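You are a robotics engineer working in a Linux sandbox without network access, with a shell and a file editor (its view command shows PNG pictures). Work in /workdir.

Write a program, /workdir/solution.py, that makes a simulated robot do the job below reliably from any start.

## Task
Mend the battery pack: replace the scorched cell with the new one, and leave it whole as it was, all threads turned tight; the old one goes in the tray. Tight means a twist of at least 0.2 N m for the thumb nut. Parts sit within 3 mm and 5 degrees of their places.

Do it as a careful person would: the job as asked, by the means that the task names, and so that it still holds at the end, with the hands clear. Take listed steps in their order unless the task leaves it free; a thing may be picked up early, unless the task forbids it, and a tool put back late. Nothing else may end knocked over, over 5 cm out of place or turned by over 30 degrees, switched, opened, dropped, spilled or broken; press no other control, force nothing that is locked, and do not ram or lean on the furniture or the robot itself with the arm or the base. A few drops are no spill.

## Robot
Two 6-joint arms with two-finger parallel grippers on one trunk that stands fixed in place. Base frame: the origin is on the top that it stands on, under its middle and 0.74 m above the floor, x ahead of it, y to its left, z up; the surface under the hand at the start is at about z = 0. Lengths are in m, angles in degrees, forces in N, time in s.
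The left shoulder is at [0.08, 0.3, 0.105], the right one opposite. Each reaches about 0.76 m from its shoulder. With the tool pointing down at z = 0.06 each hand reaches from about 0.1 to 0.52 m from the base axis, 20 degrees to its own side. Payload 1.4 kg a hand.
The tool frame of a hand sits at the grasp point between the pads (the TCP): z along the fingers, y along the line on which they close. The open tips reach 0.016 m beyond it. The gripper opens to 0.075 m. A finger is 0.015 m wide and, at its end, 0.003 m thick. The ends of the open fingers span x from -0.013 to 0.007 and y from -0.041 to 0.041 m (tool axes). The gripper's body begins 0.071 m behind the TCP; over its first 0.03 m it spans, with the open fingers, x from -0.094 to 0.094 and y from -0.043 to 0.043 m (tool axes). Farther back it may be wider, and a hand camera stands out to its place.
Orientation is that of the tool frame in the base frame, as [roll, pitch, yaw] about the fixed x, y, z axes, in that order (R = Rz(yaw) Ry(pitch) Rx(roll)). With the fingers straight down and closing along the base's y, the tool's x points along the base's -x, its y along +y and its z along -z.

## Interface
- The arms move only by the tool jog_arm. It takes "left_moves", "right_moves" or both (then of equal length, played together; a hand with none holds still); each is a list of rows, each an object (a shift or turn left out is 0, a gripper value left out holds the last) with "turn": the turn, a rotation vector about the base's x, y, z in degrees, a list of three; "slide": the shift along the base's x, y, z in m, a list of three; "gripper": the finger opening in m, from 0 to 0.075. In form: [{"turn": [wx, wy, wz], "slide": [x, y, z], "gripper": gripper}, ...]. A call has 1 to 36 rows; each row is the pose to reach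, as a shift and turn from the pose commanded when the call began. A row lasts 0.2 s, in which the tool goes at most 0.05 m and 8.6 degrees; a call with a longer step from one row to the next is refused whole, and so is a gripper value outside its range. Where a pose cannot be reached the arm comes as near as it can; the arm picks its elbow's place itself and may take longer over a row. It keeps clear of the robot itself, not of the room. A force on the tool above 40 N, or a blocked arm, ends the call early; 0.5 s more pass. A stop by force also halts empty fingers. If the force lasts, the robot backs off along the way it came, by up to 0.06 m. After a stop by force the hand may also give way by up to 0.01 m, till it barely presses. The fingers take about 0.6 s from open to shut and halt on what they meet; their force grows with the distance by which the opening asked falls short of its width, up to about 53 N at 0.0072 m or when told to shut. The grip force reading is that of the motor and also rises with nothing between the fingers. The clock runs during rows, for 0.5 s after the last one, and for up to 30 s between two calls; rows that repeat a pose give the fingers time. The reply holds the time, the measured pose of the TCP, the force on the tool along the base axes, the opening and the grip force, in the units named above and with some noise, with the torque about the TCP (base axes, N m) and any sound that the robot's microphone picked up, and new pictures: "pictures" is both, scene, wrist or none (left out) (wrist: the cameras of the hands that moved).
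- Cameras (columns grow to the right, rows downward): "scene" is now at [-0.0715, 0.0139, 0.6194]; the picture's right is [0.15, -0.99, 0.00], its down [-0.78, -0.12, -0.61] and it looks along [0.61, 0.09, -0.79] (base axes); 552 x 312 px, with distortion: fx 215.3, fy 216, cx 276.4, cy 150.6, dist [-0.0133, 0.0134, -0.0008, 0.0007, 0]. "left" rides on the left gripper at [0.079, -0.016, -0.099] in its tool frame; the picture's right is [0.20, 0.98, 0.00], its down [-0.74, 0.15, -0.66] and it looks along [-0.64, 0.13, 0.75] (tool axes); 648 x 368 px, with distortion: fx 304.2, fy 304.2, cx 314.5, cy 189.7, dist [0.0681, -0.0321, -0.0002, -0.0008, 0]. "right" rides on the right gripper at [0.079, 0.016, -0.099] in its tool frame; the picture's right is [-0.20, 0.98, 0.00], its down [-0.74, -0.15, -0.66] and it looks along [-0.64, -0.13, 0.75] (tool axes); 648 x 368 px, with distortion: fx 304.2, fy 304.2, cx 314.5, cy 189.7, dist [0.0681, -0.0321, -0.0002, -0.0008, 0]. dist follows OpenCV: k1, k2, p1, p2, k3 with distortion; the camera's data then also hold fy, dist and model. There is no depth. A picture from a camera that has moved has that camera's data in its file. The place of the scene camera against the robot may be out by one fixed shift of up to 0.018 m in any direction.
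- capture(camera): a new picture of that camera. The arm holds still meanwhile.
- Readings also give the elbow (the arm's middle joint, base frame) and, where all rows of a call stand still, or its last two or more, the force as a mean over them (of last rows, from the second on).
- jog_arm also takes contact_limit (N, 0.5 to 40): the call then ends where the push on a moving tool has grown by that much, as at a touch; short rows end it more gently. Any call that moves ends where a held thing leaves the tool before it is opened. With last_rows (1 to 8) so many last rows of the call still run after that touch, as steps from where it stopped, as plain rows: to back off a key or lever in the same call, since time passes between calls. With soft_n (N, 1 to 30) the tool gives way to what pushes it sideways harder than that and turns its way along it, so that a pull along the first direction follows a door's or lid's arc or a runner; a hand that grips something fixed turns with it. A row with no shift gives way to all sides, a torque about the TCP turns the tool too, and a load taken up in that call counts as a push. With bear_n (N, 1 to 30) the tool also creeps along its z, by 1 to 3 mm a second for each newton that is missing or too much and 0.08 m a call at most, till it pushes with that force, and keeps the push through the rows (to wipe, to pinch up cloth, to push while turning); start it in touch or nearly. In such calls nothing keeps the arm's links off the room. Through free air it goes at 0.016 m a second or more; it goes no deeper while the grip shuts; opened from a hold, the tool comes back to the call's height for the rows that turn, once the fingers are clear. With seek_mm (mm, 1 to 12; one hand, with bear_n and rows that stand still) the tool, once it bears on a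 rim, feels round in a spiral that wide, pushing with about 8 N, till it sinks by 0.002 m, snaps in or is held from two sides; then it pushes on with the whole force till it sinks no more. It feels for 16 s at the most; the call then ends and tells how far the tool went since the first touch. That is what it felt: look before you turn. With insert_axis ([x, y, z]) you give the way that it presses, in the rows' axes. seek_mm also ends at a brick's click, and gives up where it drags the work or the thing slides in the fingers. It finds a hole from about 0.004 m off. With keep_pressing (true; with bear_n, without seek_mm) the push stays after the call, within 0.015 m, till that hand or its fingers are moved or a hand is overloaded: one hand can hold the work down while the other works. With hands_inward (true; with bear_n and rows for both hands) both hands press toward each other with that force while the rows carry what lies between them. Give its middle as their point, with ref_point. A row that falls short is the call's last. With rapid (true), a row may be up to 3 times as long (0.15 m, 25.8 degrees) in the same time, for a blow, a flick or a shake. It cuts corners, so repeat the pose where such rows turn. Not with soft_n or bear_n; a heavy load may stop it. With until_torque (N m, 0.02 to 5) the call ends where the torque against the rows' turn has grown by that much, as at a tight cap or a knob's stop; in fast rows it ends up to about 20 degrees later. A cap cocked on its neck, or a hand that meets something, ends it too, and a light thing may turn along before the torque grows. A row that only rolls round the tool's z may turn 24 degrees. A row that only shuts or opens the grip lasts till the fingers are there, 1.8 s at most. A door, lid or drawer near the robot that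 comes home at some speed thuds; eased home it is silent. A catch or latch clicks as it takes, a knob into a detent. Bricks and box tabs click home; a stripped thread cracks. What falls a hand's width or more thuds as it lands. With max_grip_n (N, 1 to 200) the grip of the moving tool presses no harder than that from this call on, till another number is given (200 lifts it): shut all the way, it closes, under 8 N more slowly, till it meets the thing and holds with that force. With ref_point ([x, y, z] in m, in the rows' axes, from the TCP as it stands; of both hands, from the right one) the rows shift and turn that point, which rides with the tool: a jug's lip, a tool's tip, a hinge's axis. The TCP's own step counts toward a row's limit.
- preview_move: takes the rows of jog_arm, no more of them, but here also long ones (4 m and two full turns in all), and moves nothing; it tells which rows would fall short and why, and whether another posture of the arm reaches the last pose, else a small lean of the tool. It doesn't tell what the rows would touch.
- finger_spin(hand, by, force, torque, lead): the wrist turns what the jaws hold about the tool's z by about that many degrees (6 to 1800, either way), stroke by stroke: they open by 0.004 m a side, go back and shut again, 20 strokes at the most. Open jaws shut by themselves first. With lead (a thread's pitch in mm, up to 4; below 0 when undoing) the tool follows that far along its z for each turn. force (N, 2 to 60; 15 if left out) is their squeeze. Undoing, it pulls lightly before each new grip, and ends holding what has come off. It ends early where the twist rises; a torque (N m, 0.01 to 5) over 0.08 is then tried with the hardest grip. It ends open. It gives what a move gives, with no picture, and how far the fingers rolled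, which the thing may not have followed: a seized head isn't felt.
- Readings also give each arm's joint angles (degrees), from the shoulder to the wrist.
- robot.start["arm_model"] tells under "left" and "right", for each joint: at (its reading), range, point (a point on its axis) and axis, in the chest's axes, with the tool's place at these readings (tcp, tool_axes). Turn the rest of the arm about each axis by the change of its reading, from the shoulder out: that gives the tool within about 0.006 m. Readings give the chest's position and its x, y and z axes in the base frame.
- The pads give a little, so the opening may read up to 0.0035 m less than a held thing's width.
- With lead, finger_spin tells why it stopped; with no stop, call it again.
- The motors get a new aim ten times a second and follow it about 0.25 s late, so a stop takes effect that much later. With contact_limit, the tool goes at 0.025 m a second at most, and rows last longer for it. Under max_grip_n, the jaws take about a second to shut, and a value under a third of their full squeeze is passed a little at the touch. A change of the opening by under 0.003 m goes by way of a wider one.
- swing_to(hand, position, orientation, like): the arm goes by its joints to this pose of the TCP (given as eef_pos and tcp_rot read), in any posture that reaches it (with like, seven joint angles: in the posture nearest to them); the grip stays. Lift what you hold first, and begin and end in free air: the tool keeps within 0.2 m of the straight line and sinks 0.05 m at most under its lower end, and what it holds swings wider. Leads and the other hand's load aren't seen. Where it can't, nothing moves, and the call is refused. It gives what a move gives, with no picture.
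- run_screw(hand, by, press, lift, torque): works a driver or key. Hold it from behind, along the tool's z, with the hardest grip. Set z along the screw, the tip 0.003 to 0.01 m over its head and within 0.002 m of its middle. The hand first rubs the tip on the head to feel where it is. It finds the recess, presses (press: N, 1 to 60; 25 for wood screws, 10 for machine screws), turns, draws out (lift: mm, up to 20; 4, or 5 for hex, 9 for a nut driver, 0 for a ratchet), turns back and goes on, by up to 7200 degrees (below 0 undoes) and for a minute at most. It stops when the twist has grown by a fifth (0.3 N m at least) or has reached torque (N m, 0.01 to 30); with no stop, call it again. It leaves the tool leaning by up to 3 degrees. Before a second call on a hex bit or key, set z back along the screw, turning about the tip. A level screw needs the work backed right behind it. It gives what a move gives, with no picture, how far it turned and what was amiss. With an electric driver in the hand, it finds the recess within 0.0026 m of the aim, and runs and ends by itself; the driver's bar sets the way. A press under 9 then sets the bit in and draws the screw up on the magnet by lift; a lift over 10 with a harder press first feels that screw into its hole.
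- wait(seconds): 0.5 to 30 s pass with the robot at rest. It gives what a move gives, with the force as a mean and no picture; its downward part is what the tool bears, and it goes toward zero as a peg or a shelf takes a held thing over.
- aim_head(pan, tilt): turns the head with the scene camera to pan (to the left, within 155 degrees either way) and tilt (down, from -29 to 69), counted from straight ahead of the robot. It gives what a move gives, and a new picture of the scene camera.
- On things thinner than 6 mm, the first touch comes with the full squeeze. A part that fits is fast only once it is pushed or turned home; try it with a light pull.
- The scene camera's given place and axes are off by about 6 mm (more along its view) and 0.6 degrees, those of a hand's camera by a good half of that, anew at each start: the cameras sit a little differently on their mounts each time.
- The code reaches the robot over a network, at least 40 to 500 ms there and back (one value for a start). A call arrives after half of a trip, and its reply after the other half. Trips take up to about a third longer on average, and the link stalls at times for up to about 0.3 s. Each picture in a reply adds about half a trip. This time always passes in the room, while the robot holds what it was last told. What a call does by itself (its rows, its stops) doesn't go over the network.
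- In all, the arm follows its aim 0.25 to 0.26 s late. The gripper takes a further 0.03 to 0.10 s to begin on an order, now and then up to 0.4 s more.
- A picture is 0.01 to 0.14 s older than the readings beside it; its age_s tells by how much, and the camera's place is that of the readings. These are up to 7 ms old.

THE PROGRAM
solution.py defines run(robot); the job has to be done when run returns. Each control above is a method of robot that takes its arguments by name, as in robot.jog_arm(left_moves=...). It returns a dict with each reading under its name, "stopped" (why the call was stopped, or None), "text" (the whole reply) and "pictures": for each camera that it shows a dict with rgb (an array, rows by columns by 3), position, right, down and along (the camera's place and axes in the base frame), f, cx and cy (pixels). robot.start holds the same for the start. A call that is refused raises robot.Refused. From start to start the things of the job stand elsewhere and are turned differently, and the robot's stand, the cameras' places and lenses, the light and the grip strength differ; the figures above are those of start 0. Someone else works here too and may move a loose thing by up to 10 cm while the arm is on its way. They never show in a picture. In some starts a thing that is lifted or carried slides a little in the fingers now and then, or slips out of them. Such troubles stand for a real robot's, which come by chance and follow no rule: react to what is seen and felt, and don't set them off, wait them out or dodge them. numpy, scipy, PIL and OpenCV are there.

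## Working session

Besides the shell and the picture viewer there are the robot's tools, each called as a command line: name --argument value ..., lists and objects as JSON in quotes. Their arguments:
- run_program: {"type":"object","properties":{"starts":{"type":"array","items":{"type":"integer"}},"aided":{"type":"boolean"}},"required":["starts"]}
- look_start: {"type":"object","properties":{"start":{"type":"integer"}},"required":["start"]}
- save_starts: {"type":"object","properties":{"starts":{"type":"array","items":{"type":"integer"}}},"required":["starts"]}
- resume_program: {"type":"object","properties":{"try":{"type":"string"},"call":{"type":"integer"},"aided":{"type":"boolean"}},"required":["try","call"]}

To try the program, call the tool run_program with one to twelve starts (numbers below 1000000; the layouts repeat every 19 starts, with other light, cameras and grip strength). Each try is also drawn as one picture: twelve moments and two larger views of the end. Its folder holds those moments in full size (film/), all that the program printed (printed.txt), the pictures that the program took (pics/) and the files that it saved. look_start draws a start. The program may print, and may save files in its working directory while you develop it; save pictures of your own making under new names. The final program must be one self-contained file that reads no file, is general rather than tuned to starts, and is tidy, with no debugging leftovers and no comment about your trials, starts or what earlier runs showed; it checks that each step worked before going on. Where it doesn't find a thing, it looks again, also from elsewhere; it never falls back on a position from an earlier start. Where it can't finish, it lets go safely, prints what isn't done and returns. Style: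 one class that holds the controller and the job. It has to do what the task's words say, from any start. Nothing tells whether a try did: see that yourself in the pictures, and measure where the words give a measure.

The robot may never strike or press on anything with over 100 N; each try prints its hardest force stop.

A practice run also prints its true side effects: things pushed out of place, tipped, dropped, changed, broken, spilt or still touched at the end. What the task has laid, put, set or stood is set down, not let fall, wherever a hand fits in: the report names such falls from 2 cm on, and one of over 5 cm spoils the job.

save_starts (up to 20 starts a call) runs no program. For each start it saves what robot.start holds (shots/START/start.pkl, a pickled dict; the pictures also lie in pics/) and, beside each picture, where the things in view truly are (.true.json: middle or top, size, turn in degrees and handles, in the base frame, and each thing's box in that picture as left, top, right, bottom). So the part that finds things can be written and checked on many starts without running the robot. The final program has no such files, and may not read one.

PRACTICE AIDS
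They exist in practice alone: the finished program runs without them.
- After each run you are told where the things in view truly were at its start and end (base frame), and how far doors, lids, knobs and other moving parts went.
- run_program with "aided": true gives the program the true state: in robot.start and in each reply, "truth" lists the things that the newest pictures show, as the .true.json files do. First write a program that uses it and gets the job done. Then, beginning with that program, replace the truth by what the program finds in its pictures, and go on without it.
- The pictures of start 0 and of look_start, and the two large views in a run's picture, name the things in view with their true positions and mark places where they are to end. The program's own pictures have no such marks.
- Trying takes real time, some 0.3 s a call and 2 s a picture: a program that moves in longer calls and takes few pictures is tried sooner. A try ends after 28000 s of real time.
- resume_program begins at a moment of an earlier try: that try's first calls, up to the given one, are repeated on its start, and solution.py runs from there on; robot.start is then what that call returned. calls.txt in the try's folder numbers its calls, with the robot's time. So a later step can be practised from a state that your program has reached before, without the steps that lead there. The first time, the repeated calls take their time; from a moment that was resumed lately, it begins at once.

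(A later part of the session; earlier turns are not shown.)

View /workdir/runs/048_start79/film.png

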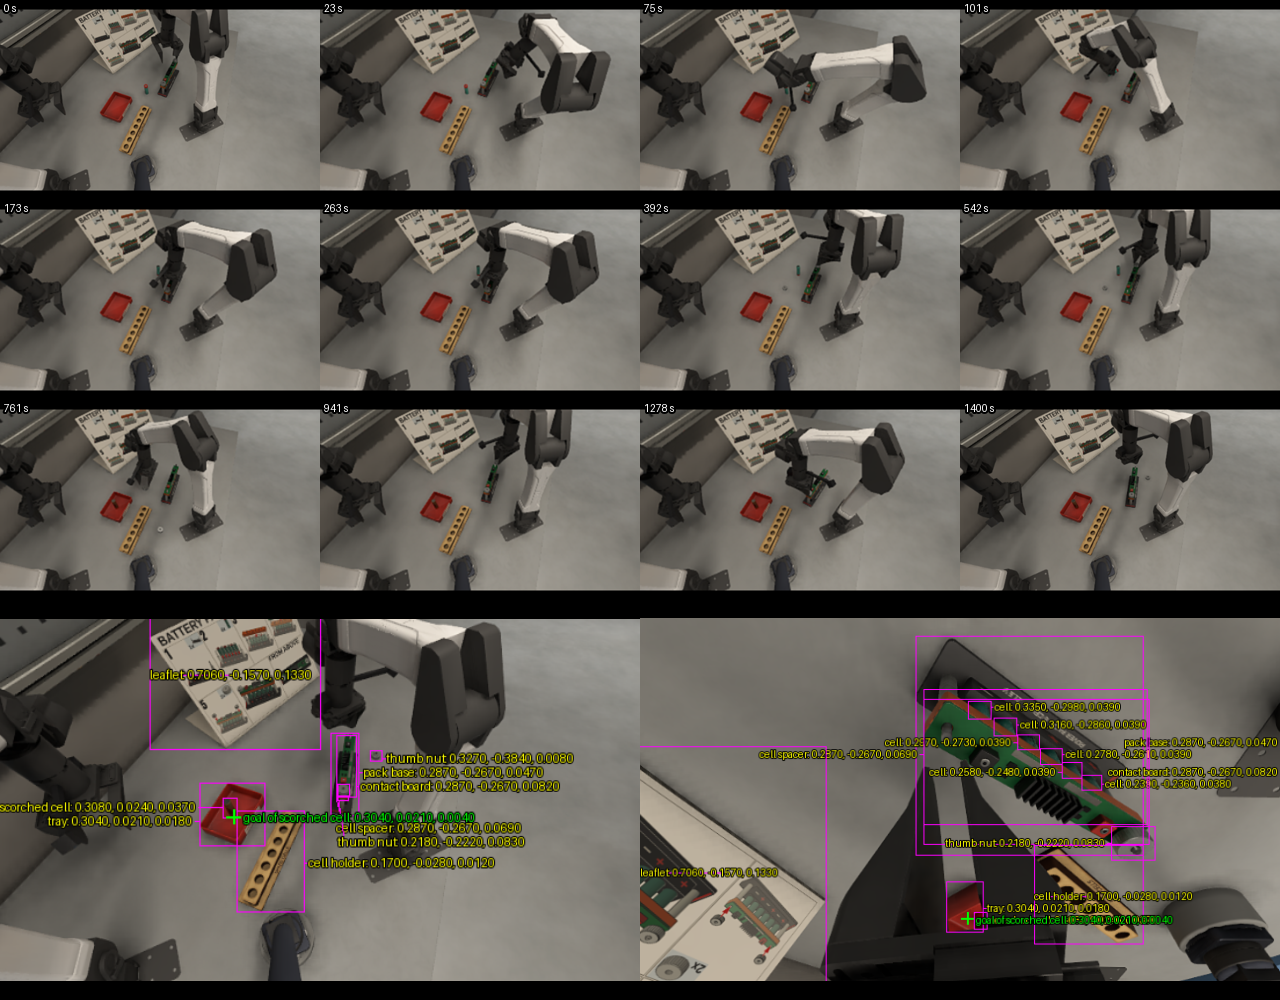

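```bash
cd /workdir; cat > tmp/gp.py <<'E'
import sys,cv2,numpy as np,glob
run=sys.argv[1]; ims=[]
for n in sys.argv[2:]:
    f=glob.glob(f'/workdir/runs/{run}/pics/{int(n):03d}_*.png')[0]; im=cv2.imread(f)[::-1,::-1].copy(); im=cv2.resize(im,(540,307)); cv2.putText(im,n,(5,22),0,0.8,(0,255,255),2); ims.append(im)
while len(ims)%3: ims.append(ims[0]*0)
cv2.imwrite('/workdir/tmp/m.png',np.vstack([np.hstack(ims[i:i+3]) for i in range(0,len(ims),3)]))
E
python3 tmp/gp.py 048_start79 289 291 295 297 303 338 340 347 350 353 375 386; sed -n 254,305p runs/048_start79/calls.txt | tr '\n' ';'
```

```text
254 898.5 s capture;255 901.0 s jog_arm;256 901.0 s capture;257 902.9 s jog_arm;258 904.1 s jog_arm;259 906.4 s jog_arm;260 914.4 s jog_arm;261 917.2 s jog_arm;262 917.3 s capture;263 919.7 s jog_arm;264 920.9 s jog_arm;265 922.1 s jog_arm;266 923.9 s jog_arm;267 925.1 s jog_arm;268 926.3 s jog_arm;269 927.5 s jog_arm;270 929.3 s jog_arm;271 930.5 s jog_arm;272 931.7 s jog_arm;273 932.9 s jog_arm;274 934.6 s jog_arm;275 935.8 s jog_arm;276 937.0 s jog_arm;277 939.0 s jog_arm;278 940.2 s jog_arm;279 941.5 s jog_arm;280 942.6 s jog_arm;281 944.5 s jog_arm;282 945.6 s jog_arm;283 946.8 s jog_arm;284 948.0 s jog_arm;285 949.8 s jog_arm;286 951.4 s jog_arm;287 955.6 s jog_arm;288 957.2 s jog_arm;289 961.5 s jog_arm;290 963.3 s jog_arm;291 964.5 s jog_arm;292 965.6 s jog_arm;293 967.0 s jog_arm;294 975.2 s jog_arm;295 976.5 s jog_arm;296 976.6 s capture;297 984.1 s jog_arm;298 984.2 s capture;299 986.6 s jog_arm;300 987.9 s jog_arm;301 989.0 s jog_arm;302 997.4 s jog_arm;303 999.0 s jog_arm;304 999.0 s capture;305 1008.4 s jog_arm;
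```

View /workdir/tmp/m.png

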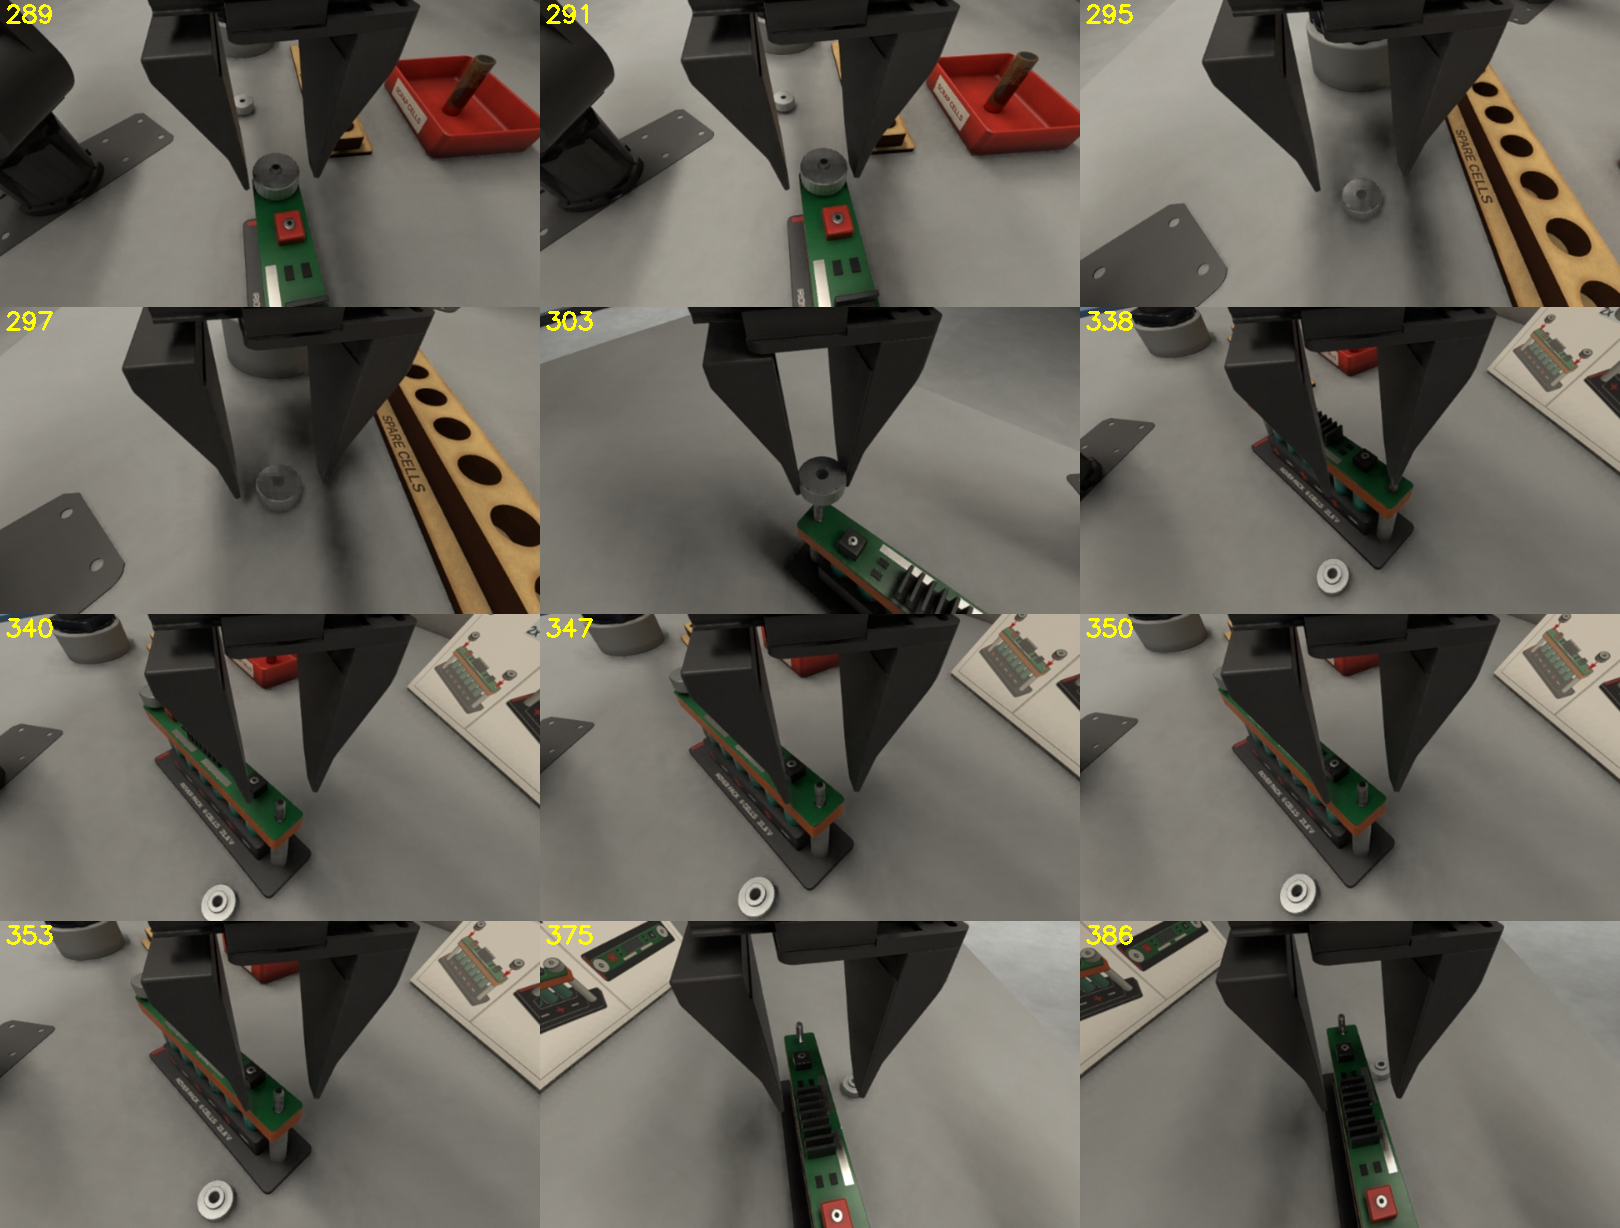

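```bash
cd /workdir; ls runs/048_start87/pics | grep png | sed 's/_.*//' | tr '\n' ' '; echo; grep -n capture runs/048_start87/calls.txt | awk '{print $1,$2}' | cut -d: -f2 | tr '\n' ';'; cat runs/048_start87/printed.txt
```

```text
000 000 000 001 002 005 006 009 012 015 028 031 033 041 048 056 062 065 071 075 079 084 088 092 096 100 102 107 109 112 119 125 129 133 136 140 143 147 150 153 157 159 162 168 170 178 186 188 195 198 200 206 208 213 215 227 229 235 237 240 245 247 298 304 306 312 314 317 321 323 356 362 364 369 373 385 
1 0.3;2 9.6;4 12.6;5 16.5;7 30.5;9 38.2;11 47.6;21 68.8;23 78.8;25 83.7;30 100.9;35 111.7;41 128.8;46 137.2;48 146.7;53 162.6;56 175.9;59 189.1;63 203.8;66 216.9;69 230.0;72 242.8;75 255.9;77 265.2;81 279.8;83 283.3;85 293.7;91 308.8;96 324.6;100 339.0;103 351.3;106 364.0;109 376.8;112 389.6;115 402.1;118 415.1;120 424.2;124 437.5;126 441.4;128 451.6;134 464.8;136 468.6;143 489.5;150 510.4;152 513.6;159 533.7;161 539.3;163 542.9;169 559.9;171 565.1;175 572.9;177 576.8;188 603.3;190 610.9;196 624.5;198 630.8;200 638.5;205 656.1;207 662.2;255 750.6;261 763.0;263 770.9;269 783.8;271 789.9;273 797.7;277 809.7;279 815.8;310 885.9;316 898.6;318 906.4;323 920.4;326 928.2;338 964.6;Trying again: the lid slipped out of the fingers
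Trying again: the lid doesn't go in
Trying again: the lid slipped out of the fingers
Trying again: the lid doesn't go home
Stopped, as the lid doesn't go home. Not done: fit the spacer and board, fit the first nut, run the first nut down, fit the second nut, run the second nut down, tighten the first nut, tighten the second nut, put the pack back in its place, check the pack.
```

View /workdir/runs/048_start87/film.png

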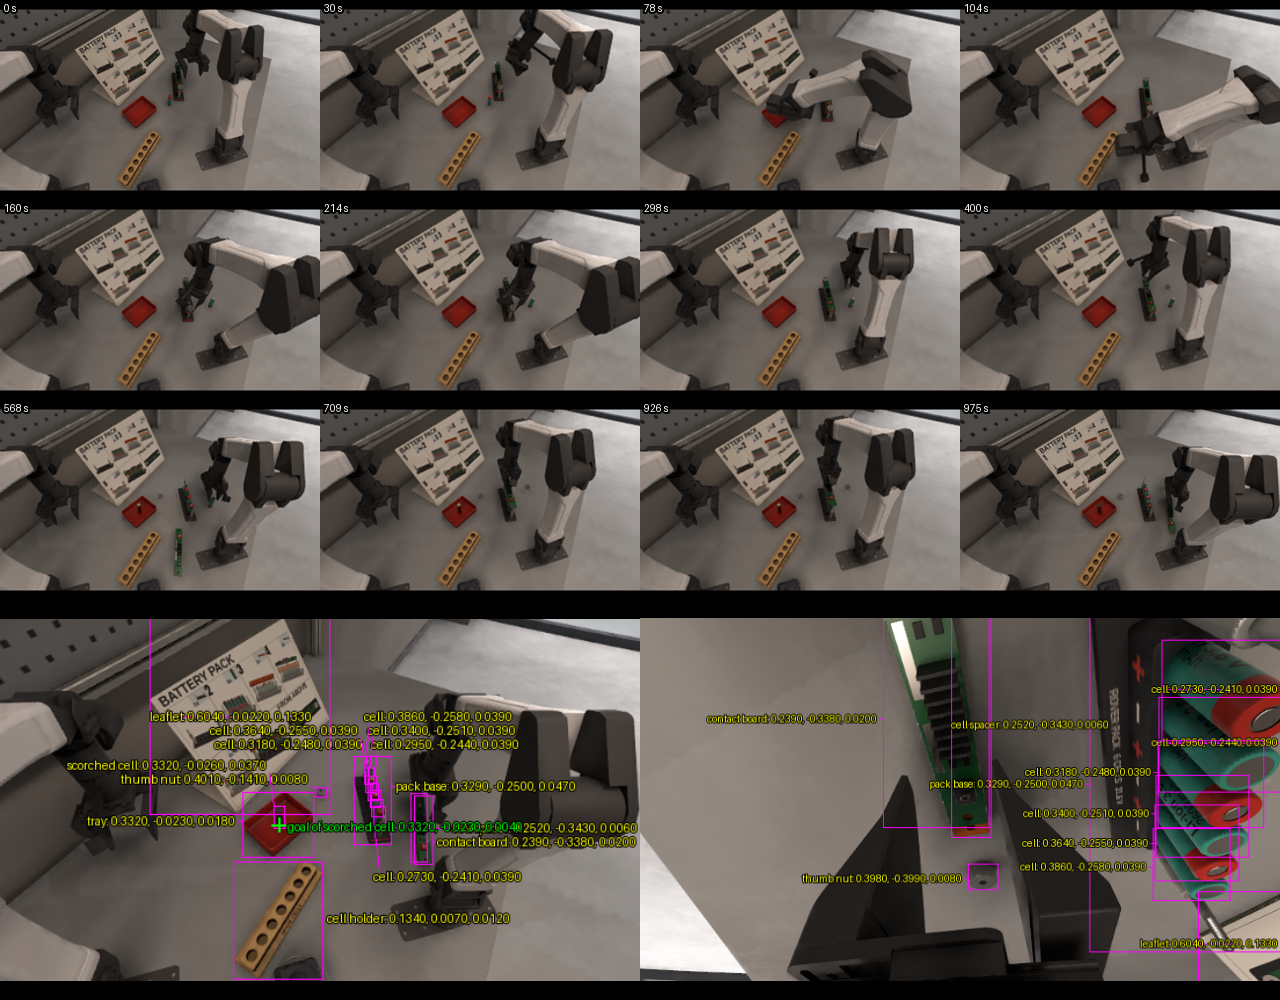

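```bash
cd /workdir; python3 tmp/gp.py 048_start87 168 178 227 229 235 237 240 245 247 298 304 312 314 317 323; sed -n 186,208p runs/048_start87/calls.txt | tr '\n' ';'; sed -n 255,280p runs/048_start87/calls.txt | tr '\n' ';'
```

```text
186 601.1 s jog_arm;187 602.8 s jog_arm;188 603.3 s capture;189 610.4 s jog_arm;190 610.9 s capture;191 616.0 s jog_arm;192 618.0 s jog_arm;193 621.0 s jog_arm;194 622.5 s jog_arm;195 624.1 s jog_arm;196 624.5 s capture;197 630.4 s jog_arm;198 630.8 s capture;199 637.9 s jog_arm;200 638.5 s capture;201 643.3 s jog_arm;202 645.3 s jog_arm;203 653.9 s jog_arm;204 655.6 s jog_arm;205 656.1 s capture;206 661.7 s jog_arm;207 662.2 s capture;208 667.0 s jog_arm;255 750.6 s capture;256 755.8 s jog_arm;257 757.4 s jog_arm;258 758.7 s jog_arm;259 760.7 s jog_arm;260 762.5 s jog_arm;261 763.0 s capture;262 770.5 s jog_arm;263 770.9 s capture;264 775.8 s jog_arm;265 777.7 s jog_arm;266 780.5 s jog_arm;267 781.8 s jog_arm;268 783.4 s jog_arm;269 783.8 s capture;270 789.5 s jog_arm;271 789.9 s capture;272 797.3 s jog_arm;273 797.7 s capture;274 802.9 s jog_arm;275 804.9 s jog_arm;276 809.2 s jog_arm;277 809.7 s capture;278 815.4 s jog_arm;279 815.8 s capture;280 820.5 s jog_arm;
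```

View /workdir/tmp/m.png

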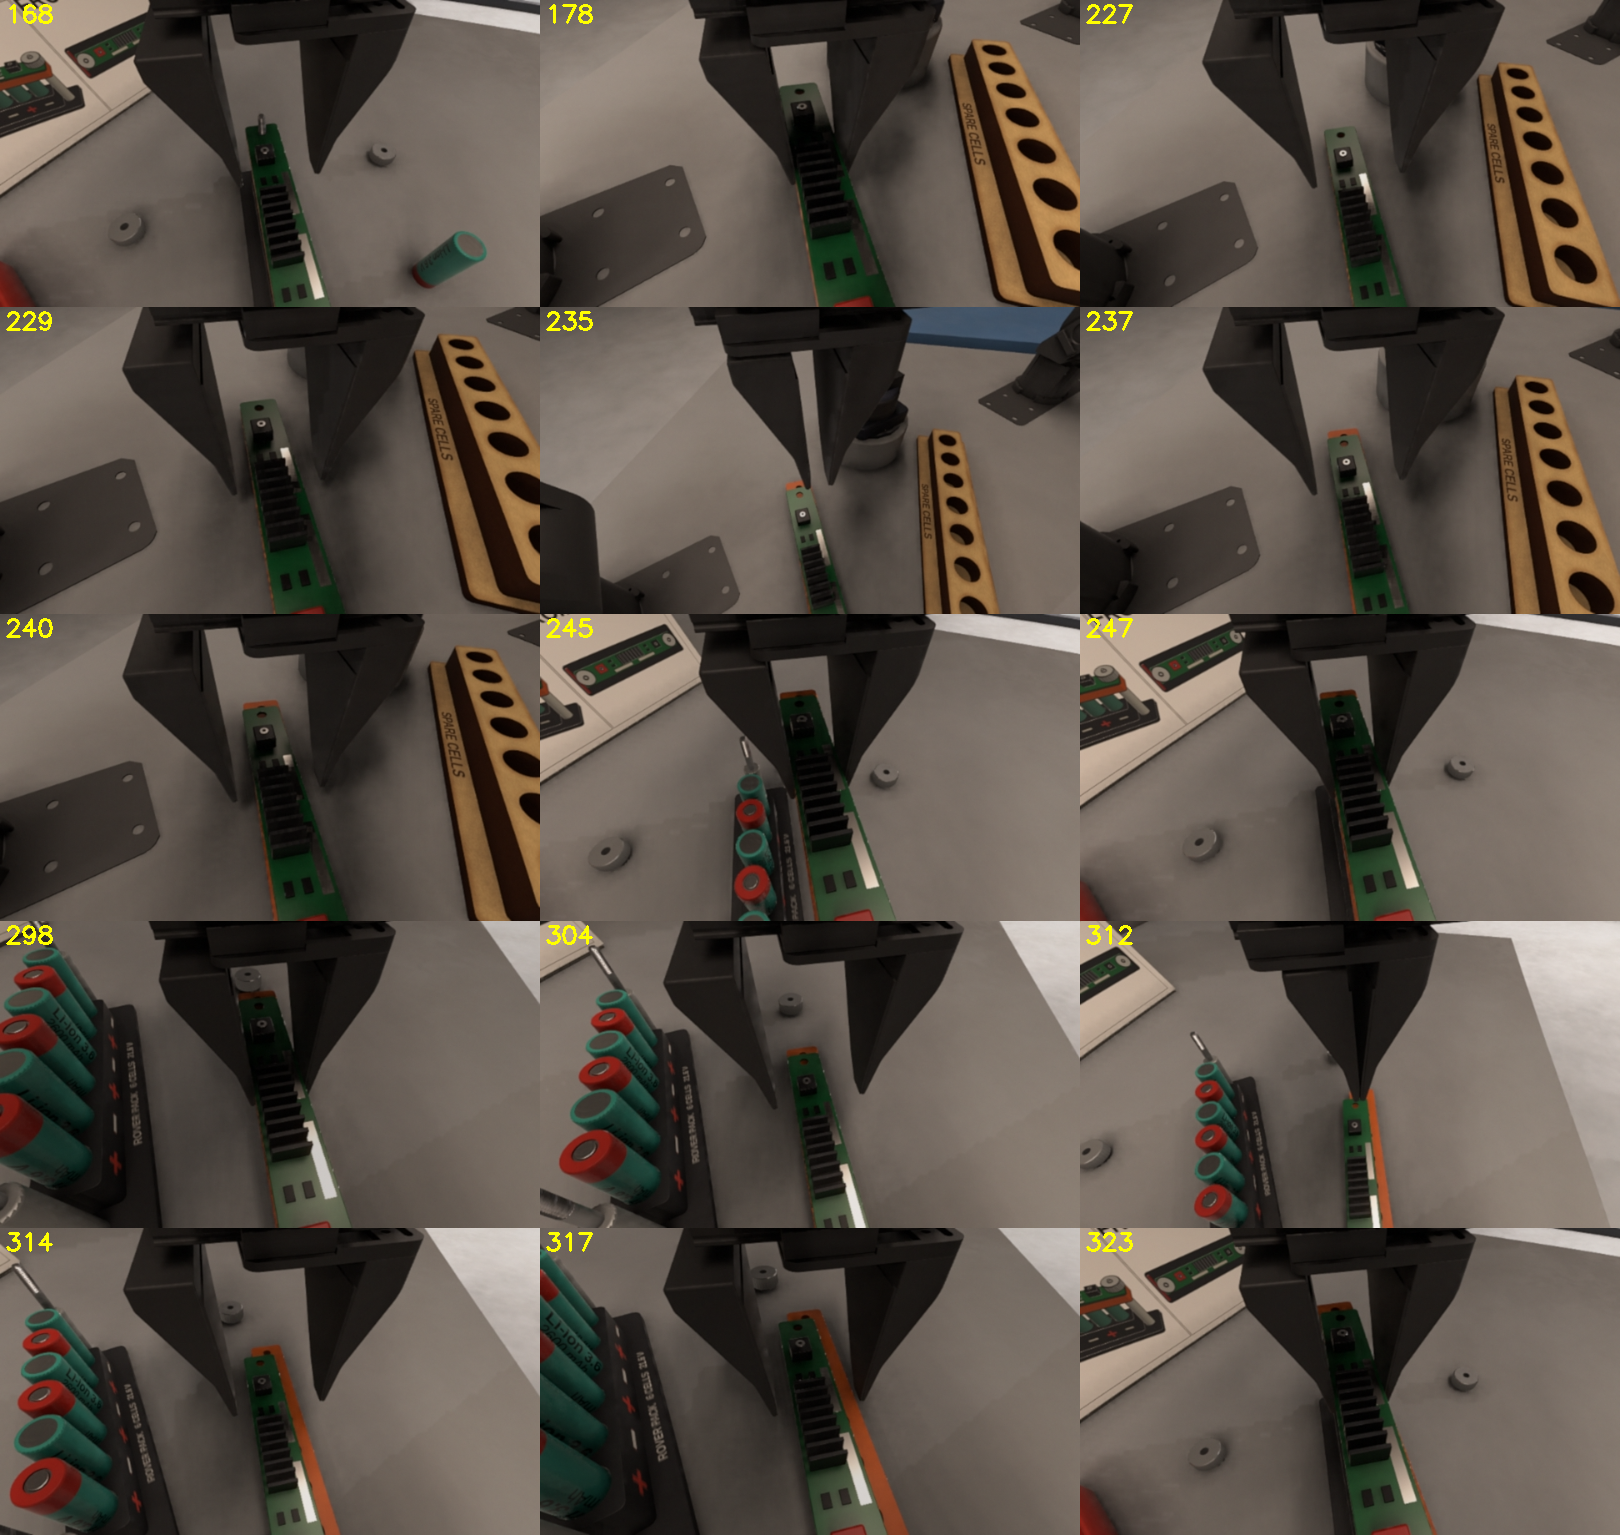

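```bash
cd /workdir; sed -n 1,14p tmp/dev.py; sed -n 95,331p src/vision.py
```

```text
import pickle,sys,time
for f in ('geom','kin','model','shapes','vision'): exec(open(f'/workdir/src/{f}.py').read().replace('count=good.sum(), certainty=certainty)','count=good.sum(), certainty=certainty,edges=found,goal=goal,across=across,sure=sure,miss=miss)'))
def camframe(p): return pose(p['position'],Rotation.from_matrix(np.c_[p['right'],p['down'],p['along']]).as_matrix())
def toolframe(r,h): return pose(r[h+'_eef_pos'],Rotation.from_euler('xyz',r[h+'_tcp_rot'],degrees=True).as_matrix())
def draw(view,res,sc=2,crop=None):
    im=(np.clip(view.rgb*0.6,0,1)**0.8*255).astype(np.uint8)[:,:,::-1].copy(); im[~view.seen]=(im[~view.seen]*0.7+[50,0,0]).astype(np.uint8)
    im=cv2.resize(im,None,fx=sc,fy=sc,interpolation=cv2.INTER_CUBIC)
    for r in res:
        if not hasattr(r,'edges'): continue
        px=project(view,apply(r.frame,r.edges.points))
        for p,s,m in zip(px,r.sure,r.miss):
            c=(0,255,255) if s>0.15 and abs(m)<1 else (255,0,255)
            cv2.circle(im,(int(((p[0]+.5)*sc-.5)*8),int(((p[1]+.5)*sc-.5)*8)),6,c,-1,cv2.LINE_AA,3)
    return im[::-1,::-1]

def outline(shape, eye, step):
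    """Points on the edges of a shape, their directions and their solids, in the shape's frame."""
    points, ways, solids = [], [], []
    for number, (x, y, a, b, foot, top, _, is_round) in enumerate(shape):
        lines = []
        if is_round:
            angle = np.linspace(0, 2 * np.pi, max(10, int(2 * np.pi * a / step)), endpoint=False)
            ring = np.stack([np.cos(angle), np.sin(angle), 0 * angle], -1)
            for level in (foot, top):
                points.append(ring * a + [x, y, level])
                ways.append(np.cross(Z, ring))
            offset = eye[:2] - [x, y]
            half = np.arccos(min(1, a / max(np.hypot(*offset), 1e-6)))
            corners = [(x + a * np.cos(t), y + a * np.sin(t))
                       for t in np.arctan2(offset[1], offset[0]) + np.array([-half, half])]
        else:
            corners = [(x - a, y - b), (x + a, y - b), (x + a, y + b), (x - a, y + b)]
            lines = [((*corners[k - 1], level), (*corners[k], level))
                     for k in range(4) for level in ((top,) if top - foot < MM else (foot, top))]
        for begin, end in np.array(lines + [((*c, foot), (*c, top)) for c in corners]):
            length = np.linalg.norm(end - begin)
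            margin = min(2 * MM, length / 4)
            along = np.linspace(margin, length - margin, int(length / step))
            points.append(begin + along[:, None] * (end - begin) / length)
            ways.append(np.tile((end - begin) / length, (len(along), 1)))
        solids += [number] * (sum(map(len, points)) - len(solids))
    return np.vstack(points), np.vstack(ways), np.array(solids)


def normals(view, points, ways):
    pixels = project(view, points)
    along = project(view, points + ways * 1e-4) - pixels
    along /= np.linalg.norm(along, axis=1, keepdims=True) + 1e-12
    return pixels, along[:, ::-1] * [1, -1]


def borders(view, shape, frame, others):
    """The visible borders between two paints: points, directions and the paints at both sides."""
    eye = apply(inverse(frame), view.frame[:3, 3])
    step = 3.5 * np.linalg.norm(eye - [0, 0, shape[:, 5].max()]) / view.lens[0, 0]
    points, ways, solids = outline(shape, eye, step)
    pixels, across = normals(view, apply(frame, points), ways @ frame[:3, :3].T)
    keep = visible(view, pixels + 3 * across) & visible(view, pixels - 3 * across)
    points, ways, solids, pixels, across = (a[keep] for a in (points, ways, solids, pixels, across))
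    probes = pixels + np.array([-2.5, -0.3, 0.3, 2.5])[:, None, None] * across
    depth, paint, owner = (a.reshape(4, -1) for a in
                           cast(view, [(shape, frame)] + list(others), probes.reshape(-1, 2)))
    own = apply(inverse(view.frame) @ frame, points)[:, 2]
    touch = (np.abs(depth - own) < 0.025 * own) & (paint == shape[solids, 6]) & (owner == 0)
    keep = ((touch[1] | touch[2]) & (depth[1:3].min(0) > 0.975 * own) & (paint[1] != paint[2])
            & (paint[0] == paint[1]) & (paint[2] == paint[3]))
    return Record(points=points[keep], ways=ways[keep], paints=paint[1:3, keep])


def match(view, pixels, across, paints, reach):
    """Per border point: how far off the likeliest edge lies, in pixels, and how sure that is."""
    offsets = np.arange(-reach - 3, reach + 4.0)
    line = pixels[:, None] + offsets[:, None] * across[:, None]
    along = (across[:, ::-1] * [1, -1])[:, None]
    profile = sum(sample(view.rgb, line + k * along) for k in (-1, 0, 1)) / 3 + 1e-3
    tone = tones(profile)
    colour = np.exp(np.stack([PAINT[:, 1], 0 * PAINT[:, 1], PAINT[:, 2]], -1))
    colour *= (np.exp(PAINT[:, 0]) / colour.mean(1))[:, None]
    change = colour[paints[1]] - colour[paints[0]]
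    change[np.isin(paints, (TABLE, METAL, MIRROR)).all(0)] = 1
    change /= np.linalg.norm(change, axis=1, keepdims=True)
    rise, lighter = profile[:, 4:-2] - profile[:, 2:-4], change.mean(1, keepdims=True)
    shading = rise.sum(-1) * lighter
    telling = np.abs(np.diff(PAINT[paints, 0], axis=0)).T > 0.65
    slope = (rise * (change - lighter)[:, None]).sum(-1) + np.where(telling, shading, np.abs(shading))
    peak = np.zeros(slope.shape, bool)
    peak[:, 1:-1] = (slope[:, 1:-1] >= slope[:, :-2]) & (slope[:, 1:-1] > slope[:, 2:])
    strength = (np.maximum(slope, 0) / (0.3 + 0.7 * profile[:, 3:-3].mean(-1).clip(0, 1))) ** 2
    sides = (likeness(tone[:, 1:-5], paints[0][:, None]) + 0.05) \
        * (likeness(tone[:, 5:-1], paints[1][:, None]) + 0.05)
    clear = visible(view, line[:, 1:-5]) & visible(view, line[:, 5:-1])
    score = peak * clear * strength / (strength + 0.12 ** 2) * sides ** 0.5
    best = (score * np.exp(-0.7 * (offsets[3:-3] / reach) ** 2)).argmax(1).clip(1, 2 * reach - 1)
    row = np.arange(len(best))
    before, at, after = (slope[row, best + k] for k in (-1, 0, 1))
    fine = (0.5 * (before - after) / np.minimum(before - 2 * at + after, -1e-6)).clip(-0.5, 0.5)
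    return best - reach + fine, score[row, best]


def fit(view, shape, guess, doubt, others=(), reaches=(9, 6, 4, 3, 2), start=None, edges=None):
    """Moves a shape from a guess, as far as the doubt allows, till its edges meet the picture's."""
    frame = guess if start is None else start
    belief = np.diag(doubt ** -2.0) if doubt.ndim == 1 else np.linalg.inv(doubt)
    result = Record(frame=frame, support=0.0, count=0, certainty=np.zeros((6, 6)))
    for reach in reaches:
        found = edges or borders(view, shape, frame, others)
        if len(found.points) < 8:
            break
        pixels, across = normals(view, apply(frame, found.points), found.ways @ frame[:3, :3].T)
        offset, sure = match(view, pixels, across, found.paints, reach)
        goal = pixels + offset[:, None] * across
        for tolerance in (1.5, 1.0, 0.7, 0.6):
            now = project(view, apply(frame, found.points))
            miss = ((goal - now) * across).sum(1)
            slopes = np.stack([((project(view, apply(nudged(frame, 1e-5 * e), found.points)) - now)
                                * across).sum(1) / 1e-5 for e in np.eye(6)], 1)
            weight = sure * (1 - (miss / (tolerance * reach + 0.3)).clip(-1, 1) ** 2) ** 2 \
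                / (0.4 * reach + 0.4) ** 2
            certainty = slopes.T @ (weight[:, None] * slopes)
            frame = nudged(frame, np.linalg.solve(
                certainty + belief, slopes.T @ (weight * miss) + belief @ difference(guess, frame)))
        good = (sure > 0.15) & (np.abs(miss) < 1)
        result = Record(frame=frame, support=good.mean(), count=good.sum(), certainty=certainty)
    return result


def best_of(fits, enough):
    """The first of these fits that has enough support, or else the one that has most."""
    best = None
    for found in fits:
        best = found if best is None or found.support > best.support else best
        if best.support > enough:
            break
    return best


def best_fit(view, shape, guess, doubt, others):
    """The best of fits begun along the line of sight, where shadows and reflections mislead."""
    away = (guess[:3, 3] - view.frame[:3, 3]) * [1, 1, 0]
    return best_of((fit(view, shape, shifted(*step * away) @ guess, doubt, others, reaches=(7, 5, 3, 2))
                    for step in np.array([0, 6, 12, -6, 18]) * MM / np.linalg.norm(away)), 0.85)


def grain(view):
    """Per pixel: how much lighter it is than its surroundings, and the edge in it as a doubled direction."""
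    light = view.tone[..., 0]
    steep = sum(ndimage.gaussian_filter(light, 1.0, order) * unit for order, unit in (((0, 1), 1), ((1, 0), 1j)))
    edge = steep ** 2 / (np.abs(steep) ** 2 + 0.015 ** 2)
    spot = (light - cv2.GaussianBlur(light, (0, 0), 12)).clip(-0.4, 0) * 2.5
    return cv2.GaussianBlur(np.dstack([spot, edge.real, edge.imag]), (0, 0), 0.8)


def template(view, shape, frame, others):
    """Points on a shape and round it, evenly shared among the paints, with the look they should have."""
    corners = project(view, apply(frame, skin(shape))).clip(-200, 850)
    step = max(1, np.ptp(corners, axis=0).prod() ** 0.5 / 40)
    low, high = corners.min(0) - 3 * step, corners.max(0) + 3 * step
    pixels = np.stack(np.meshgrid(*(np.arange(a, b, step) for a, b in zip(low, high))), -1)
    depth, paint, owner = (a.reshape(pixels.shape[:2])
                           for a in cast(view, [(shape, frame), *others], pixels.reshape(-1, 2)))
    depth = np.where(owner < 0, ndimage.minimum_filter(np.where(owner == 0, depth, 9), 7), depth)
    points = view.frame[:3, 3] + rays(view, pixels) * depth[..., None]
    groups = [np.random.default_rng(0).permutation(points[(paint == p) & (owner <= 0) & (depth < 9)])[:60]
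              for p in range(len(PAINT))]
    if shape[0, 6] != METAL:
        return np.vstack(groups), np.repeat(PAINT * HUES, list(map(len, groups)), axis=0)
    rims = borders(view, shape, frame, others)
    edge = (normals(view, apply(frame, rims.points), rims.ways @ frame[:3, :3].T)[1] @ [1, 1j]) ** 2
    plain = np.vstack([groups[TABLE][:30], groups[MIRROR][:30]])
    return (np.vstack([plain, groups[BLACK], apply(frame, rims.points)]),
            np.vstack([0 * plain, 0 * groups[BLACK] - X, np.stack([0 * edge.real, edge.real, edge.imag], -1)]))


def search(view, shape, guess, span, turns=(0,), others=()):
    """The place on the level near a guess where the shape matches best, and that match, up to 1."""
    best, place = 0.0, guess
    size = np.linalg.norm(guess[:3, 3] - view.frame[:3, 3]) / view.lens[0, 0]
    image = grain(view) if shape[0, 6] == METAL else view.tone * HUES
    image = np.pad(np.dstack([image, np.ones(view.seen.shape)]) * view.seen[..., None],
                   ((1, 1), (1, 1), (0, 0))).astype(np.float32)
    for turn in turns:
        frame = nudged(guess, np.r_[0, 0, 0, Z * turn])
        points, wanted = template(view, shape, frame, others)
        if len(points) < 20:
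            continue
        wanted[:, 0] -= wanted[:, 0].mean()
        centre = np.zeros(3)
        coarse = max(3 * size, span / 16)
        for reach, step in ((span, coarse), (0.7 * coarse, coarse / 3)):
            axis = np.arange(-np.ceil(reach / step), np.ceil(reach / step) + 1) * step
            shifts = centre + np.stack(combine(axis, axis, [0]), -1)
            at = (project(view, points + shifts[:, None]) + 1.5).clip(0, np.array(image.shape[1::-1]) - 1)
            values = image[at[..., 1].astype(int), at[..., 0].astype(int)]
            got, seen = values[..., :-1], values[..., -1]
            got[..., 0] -= seen * (got[..., 0].sum(1) / (seen.sum(1) + 1e-6))[:, None]
            score = 2 * (got * wanted).sum((1, 2)) / ((got ** 2).sum((1, 2))
                                                      + (0.4 + 0.6 * seen) @ (wanted ** 2).sum(1) + 1e-6)
            centre = shifts[score.argmax()]
        if score.max() > best:
            best, place = score.max(), nudged(frame, np.r_[centre, 0, 0, 0])
    return place, best


def scan(view, shape, paint, rests):
    """The best match in the whole picture, in each way of resting, tried at blobs of a paint or holes in metal."""
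    height = rests[0][2, 3] + shape[shape[:, 6] == paint][0, 4:6].mean() * rests[0][2, 2]
    ground = on_level(view, np.dstack(np.indices(view.seen.shape)[::-1]), height)
    near = view.seen & (ground[..., 0] > 0) & (np.hypot(ground[..., 0], ground[..., 1]) < 0.8)
    if paint == METAL:
        around = ndimage.grey_closing(view.tone, (13, 13, 1))
        blobs, blur, count = (around - view.tone)[..., 0] * likeness(around, METAL), 2.5, 12
    else:
        size = np.linalg.norm(np.median(ground[near], axis=0) - view.frame[:3, 3]) / view.lens[0, 0]
        blobs, blur, count = likeness(view.tone, paint), max(1.5, 0.7 * bounds(shape)[0, 3] / size), 5
    blobs = cv2.GaussianBlur(near * blobs, (0, 0), blur)
    peaks = np.argwhere((blobs == ndimage.maximum_filter(blobs, 15)) & (blobs > 1.5 / count * blobs.max()))
    found = [(shifted(0.3) @ rests[0], 0.0)]
    for row, column in sorted(peaks, key=lambda peak: -blobs[tuple(peak)])[:count]:
        for rest in rests:
            turns = [0] if shape[:, 7].all() and abs(rest[2, 2]) > 0.9 else np.arange(0, 360, 15) * DEG
            guess = shifted(*ground[row, column, :2]) @ rest
            found.append(search(view, shape, guess, 0.02 + 0.6 * bounds(shape)[0, 2], turns))
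    place, score = max(found, key=lambda match: match[1])
    return search(view, shape, place, 0.012, np.arange(-9, 10, 3) * DEG) if score else found[0]


def scan_leaflet(view):
    """Of the leaflet's best matches in each heading, the one whose edges also fit, with a score for both."""
    ahead, matches = flat(0.55, 0, -np.pi / 2) @ LEANING, []
    rough = [search(view, LEAFLET, ahead, 0.35, [turn]) for turn in np.arange(-80, 81, 8) * DEG]
    for frame, _ in sorted(rough, key=lambda match: -match[1])[:8]:
        frame, score = search(view, LEAFLET, frame, 0.025, np.arange(-6, 7, 2) * DEG)
        matches.append((frame, score + 0.002 * fit(view, LEAFLET, frame, spread(10, 10, 3, 2, 2, 3)).count))
    return max(matches, key=lambda match: match[1])


def hide(view, points, margin=1, grey=False):
    """Masks out the part of a picture that these points enclose, or only what is grey in it."""
    hull = cv2.convexHull(np.rint(project(view, points).clip(-5000, 5000)).astype(np.int32))
    hidden = cv2.fillConvexPoly(np.zeros(view.seen.shape, np.uint8), hull, 1)
    hidden = cv2.dilate(hidden, np.ones((2 * margin + 1,) * 2)) > 0
    view.seen = view.seen & ~(hidden & (np.abs(view.tone[..., 1:]).sum(-1) < (0.2 if grey else 9)))


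def cover(view, shape, frame):
    hide(view, apply(frame, outline(shape, Z, 0.008)[0]))


def camera_frame(picture):
    axes = np.stack([picture["right"], picture["down"], picture["along"]], 1)
    return pose(picture["position"], Rotation.from_matrix(axes).as_matrix())
```

```bash
cd /workdir; sed -n 1,60p src/shapes.py; cat src/model.py; sed -n 1,94p src/vision.py; sed -n 60,90p src/geom.py
```

```text
def lifted(shape, x, z):
    return np.array(shape) + np.array([x, 0, 0, 0, z, z, 0, 0]) * MM


def upended(shape):
    return shape[:, [0, 1, 2, 3, 5, 4, 6, 7]] * [1, 1, 1, 1, -1, -1, 1, 1]


def for_slot(cell, slot):
    """The cells stand in series: every other one has its red end down."""
    return upended(cell) if slot % 2 else cell


def bounds(shape):
    """One block that holds the whole shape."""
    low, high = (shape[:, :2] - shape[:, 2:4]).min(0), (shape[:, :2] + shape[:, 2:4]).max(0)
    return np.array([[*(low + high) / 2, *(high - low) / 2, shape[:, 4].min(), shape[:, 5].max(), 0, 0]])


def distance(shape, points):
    """How far points lie outside a shape; negative inside."""
    nearest = np.inf
    for x, y, a, b, foot, top, _, is_round in shape:
        u, v, w = np.abs(points[..., 0] - x), np.abs(points[..., 1] - y), points[..., 2]
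        gaps = ([np.hypot(u, v) - a] if is_round else [u - a, v - b]) + [np.maximum(foot - w, w - top)]
        gaps = np.array(gaps)
        nearest = np.minimum(nearest, np.linalg.norm(gaps.clip(0), axis=0) + gaps.max(0).clip(None, 0))
    return nearest


def skin(shape):
    """Points spread over the block that holds a shape."""
    x, y, a, b, foot, top = bounds(shape)[0, :6]
    spans = [np.linspace(low, high, int((high - low) / 0.03) + 2)
             for low, high in ((x - a, x + a), (y - b, y + b), (foot, top))]
    return np.stack(combine(*spans), -1)


def resting(shape, tilt):
    """The frame of a shape that rests on the bench at the origin, tilted so."""
    return raised(tilt, -apply(tilt, skin(shape))[:, 2].min())


def on_bench(x, y):
    """Whether places lie on the bench in front of the arms."""
    return (x > 0.09) & (np.abs(y) < 0.28 + 0.3 * x)


def scatter(frames, points):
    """The points as each of many frames holds them."""
    return points @ np.swapaxes(frames[..., :3, :3], -1, -2) + frames[..., None, :3, 3]


# The pack's frame: origin on the bench under its middle, x from the red end on. Sizes in mm.
SLOTS, POSTS = (np.arange(6) - 2.5) * 23, (-82, 82)
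CELL_SEAT, LID_SEAT, NUT_SEAT, STUD_TOP, SOCKET, THREAD, PITCH = 38.5, 60.5, 75, 93.5, 23.5, 5.8, 1
BASE = np.array([block(0, 0, 195.4, 51.8, 0, 6, BLACK), block(0, 0, 143, 24.7, 6, 29.5, BLACK),
                 block(-94, 0, 4, 44, 6, 6.2, RED)] + [rod(x, 0, 12.8, 6, 60.3, METAL) for x in POSTS]


# ---------------------------------------------------------------- what the parts look like

TABLE, BLACK, METAL, GREEN, TEAL, ORANGE, RED, BROWN, WOOD, PAPER, MIRROR = range(11)
# Per paint: log brightness, log red/green and log blue/green, all against the grey bench.
PAINT = np.array([[0, 0, 0], [-1.1, 0, 0], [0, 0, 0], [-0.75, -0.8, -0.5], [-0.6, -0.95, -0.05],
                  [-0.35, 0.7, -0.75], [-0.5, 1.15, -0.1], [-1.0, 0.3, -0.35], [0, 0.25, -0.5],
                  [0.3, 0.04, -0.05], [-0.2, 0, 0]])
LEEWAY = np.array([[0.5, 0.15, 0.15], [0.55, 0.2, 0.2], [0.6, 0.15, 0.15], [0.6, 0.3, 0.25],
                   [0.6, 0.4, 0.2], [0.6, 0.25, 0.35], [0.6, 0.35, 0.25], [0.5, 0.25, 0.25],
                   [0.5, 0.15, 0.25], [0.25, 0.1, 0.1], [0.8, 0.15, 0.15]])
HUES = np.array([1, 1.5, 1.5])


def block(x, y, length, width, foot, top, paint):
    return [x * MM, y * MM, length * MM / 2, width * MM / 2, foot * MM, top * MM, paint, 0]


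def rod(x, y, diameter, foot, top, paint):
    return [x * MM, y * MM, diameter * MM / 2, diameter * MM / 2, foot * MM, top * MM, paint, 1]


# ---------------------------------------------------------------- fitting shapes to pictures

def develop(picture, frame):
    """A picture freed of distortion and colour cast, with its camera's frame."""
    lens = np.array([[picture["f"], 0, picture["cx"]],
                     [0, picture.get("fy", picture["f"]), picture["cy"]], [0, 0, 1]])
    height, width = picture["rgb"].shape[:2]
    maps = cv2.initUndistortRectifyMap(lens, np.asarray(picture.get("dist", np.zeros(5)), float),
                                       None, lens, (width, height), cv2.CV_32FC1)
    rgb = cv2.remap(picture["rgb"].astype(np.float32), *maps, cv2.INTER_CUBIC).clip(0) + 8
    seen = (maps[0] > 1) & (maps[0] < width - 2) & (maps[1] > 1) & (maps[1] < height - 2)
    pixels = rgb[::4, ::4][seen[::4, ::4]]
    light = pixels.mean(1)
    pixels = pixels[(light > np.percentile(light, 35)) & (np.ptp(pixels, axis=1) < 0.4 * light)]
    rgb /= np.median(pixels, axis=0)
    return Record(rgb=rgb, tone=tones(cv2.GaussianBlur(rgb, (0, 0), 0.7)), lens=lens, seen=seen,
                  frame=frame)


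def tones(rgb):
    return np.log(np.stack([rgb.mean(-1), rgb[..., 0] / rgb[..., 1], rgb[..., 2] / rgb[..., 1]], -1))


def likeness(tone, paint):
    off = (tone - PAINT[paint]) / LEEWAY[paint]
    off[..., 0] *= np.where(off[..., 0] < 0, 0.7, 1)
    return np.exp(-0.5 * (off ** 2).sum(-1))


def project(view, points):
    local = apply(inverse(view.frame), points)
    depth = np.maximum(local[..., 2:], 0.005)
    return local[..., :2] / depth * np.diag(view.lens)[:2] + view.lens[:2, 2]


def rays(view, pixels):
    plane = (np.asarray(pixels) - view.lens[:2, 2]) / np.diag(view.lens)[:2]
    return np.concatenate([plane, np.ones_like(plane[..., :1])], -1) @ view.frame[:3, :3].T


def on_level(view, pixels, height):
    way = rays(view, pixels)
    return view.frame[:3, 3] + way * (height - view.frame[2, 3]) / np.minimum(way[..., 2:], -1e-3)


def sample(image, pixels):
    grid = pixels.reshape(-1, 2).T[::-1]
    layers = image.reshape(*image.shape[:2], -1)
    values = [ndimage.map_coordinates(layers[..., k], grid, np.float32, order=1)
              for k in range(layers.shape[2])]
    return np.stack(values, -1).reshape(*pixels.shape[:-1], *image.shape[2:])


def visible(view, pixels):
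    index = np.rint(pixels).astype(int)
    inside = index.clip(0, np.array(view.seen.shape[::-1]) - 1)
    return view.seen[inside[..., 1], inside[..., 0]] & (index == inside).all(-1)


def cast(view, bodies, pixels):
    """Depth, paint and body number of what the pixels would show of (shape, frame) bodies."""
    depth = np.full(len(pixels), 9.0)
    paint, owner = np.full(len(pixels), TABLE), np.full(len(pixels), -1)
    for number, (shape, frame) in enumerate(bodies):
        eye = apply(inverse(frame), view.frame[:3, 3])
        way = (rays(view, pixels) @ frame[:3, :3])[:, None] + 1e-12
        start = eye[:2] - shape[:, :2]
        sides = (np.stack([-shape[:, 2:4], shape[:, 2:4]]) - start)[:, None] / way[..., :2]
        enter, leave = sides.min(0).max(-1), sides.max(0).min(-1)
        square = (way[..., :2] ** 2).sum(-1)
        middle = -(way[..., :2] * start).sum(-1) / square
        chord = middle ** 2 - ((start ** 2).sum(-1) - shape[:, 2] ** 2) / square
        half = np.where(chord > 0, np.sqrt(np.abs(chord)), -1)
        enter = np.where(shape[:, 7] > 0, middle - half, enter)
        leave = np.where(shape[:, 7] > 0, middle + half, leave)
        levels = (shape[:, 4:6].T - eye[2])[:, None] / way[..., 2]
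        enter, leave = np.maximum(enter, levels.min(0)), np.minimum(leave, levels.max(0))
        enter = np.where((enter < leave) & (enter > 0), enter, 9.0)
        nearer = enter.min(1) < depth
        depth[nearer] = enter.min(1)[nearer]
        paint[nearer] = shape[enter.argmin(1), 6][nearer]
        owner[nearer] = number
    return depth, paint, owner


def painted(view, shape, frame, paint):
    """The visible points of a shape that have a paint, in the shape's frame, and their tones in the picture."""
    pixels = np.argwhere(view.seen[::2, ::2])[:, ::-1] * 2.0
    depth, paints, _ = cast(view, [(shape, frame)], pixels)
    pixels, depth = pixels[paints == paint], depth[paints == paint, None]
    return apply(inverse(frame), view.frame[:3, 3] + rays(view, pixels) * depth), sample(view.tone, pixels)


def raised(frame, height):
    return shifted(z=height) @ frame


def swung(frame, point, angle):
    """The frame turned about the vertical through a point."""
    return pose(point) @ turned(Z, angle) @ pose(-point) @ frame


def difference(goal, frame):
    """The step that takes frame to goal."""
    return np.r_[goal[:3, 3] - frame[:3, 3], rotvec(goal[:3, :3] @ frame[:3, :3].T)]


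def flat(x, y, yaw=0.0, z=0.0):
    return shifted(x, y, z) @ turned(Z, yaw)


def heading(frame):
    return np.arctan2(frame[..., 1, 0], frame[..., 0, 0])


def spread(*sizes):
    """Standard deviations of a pose, given in mm (three) and degrees (three)."""
    return np.array(sizes) * np.repeat([MM, DEG], 3)


def combine(*values):
    """Every combination of these values, as one flat array for each."""
    return [grid.ravel() for grid in np.meshgrid(*values, indexing="ij")]
```

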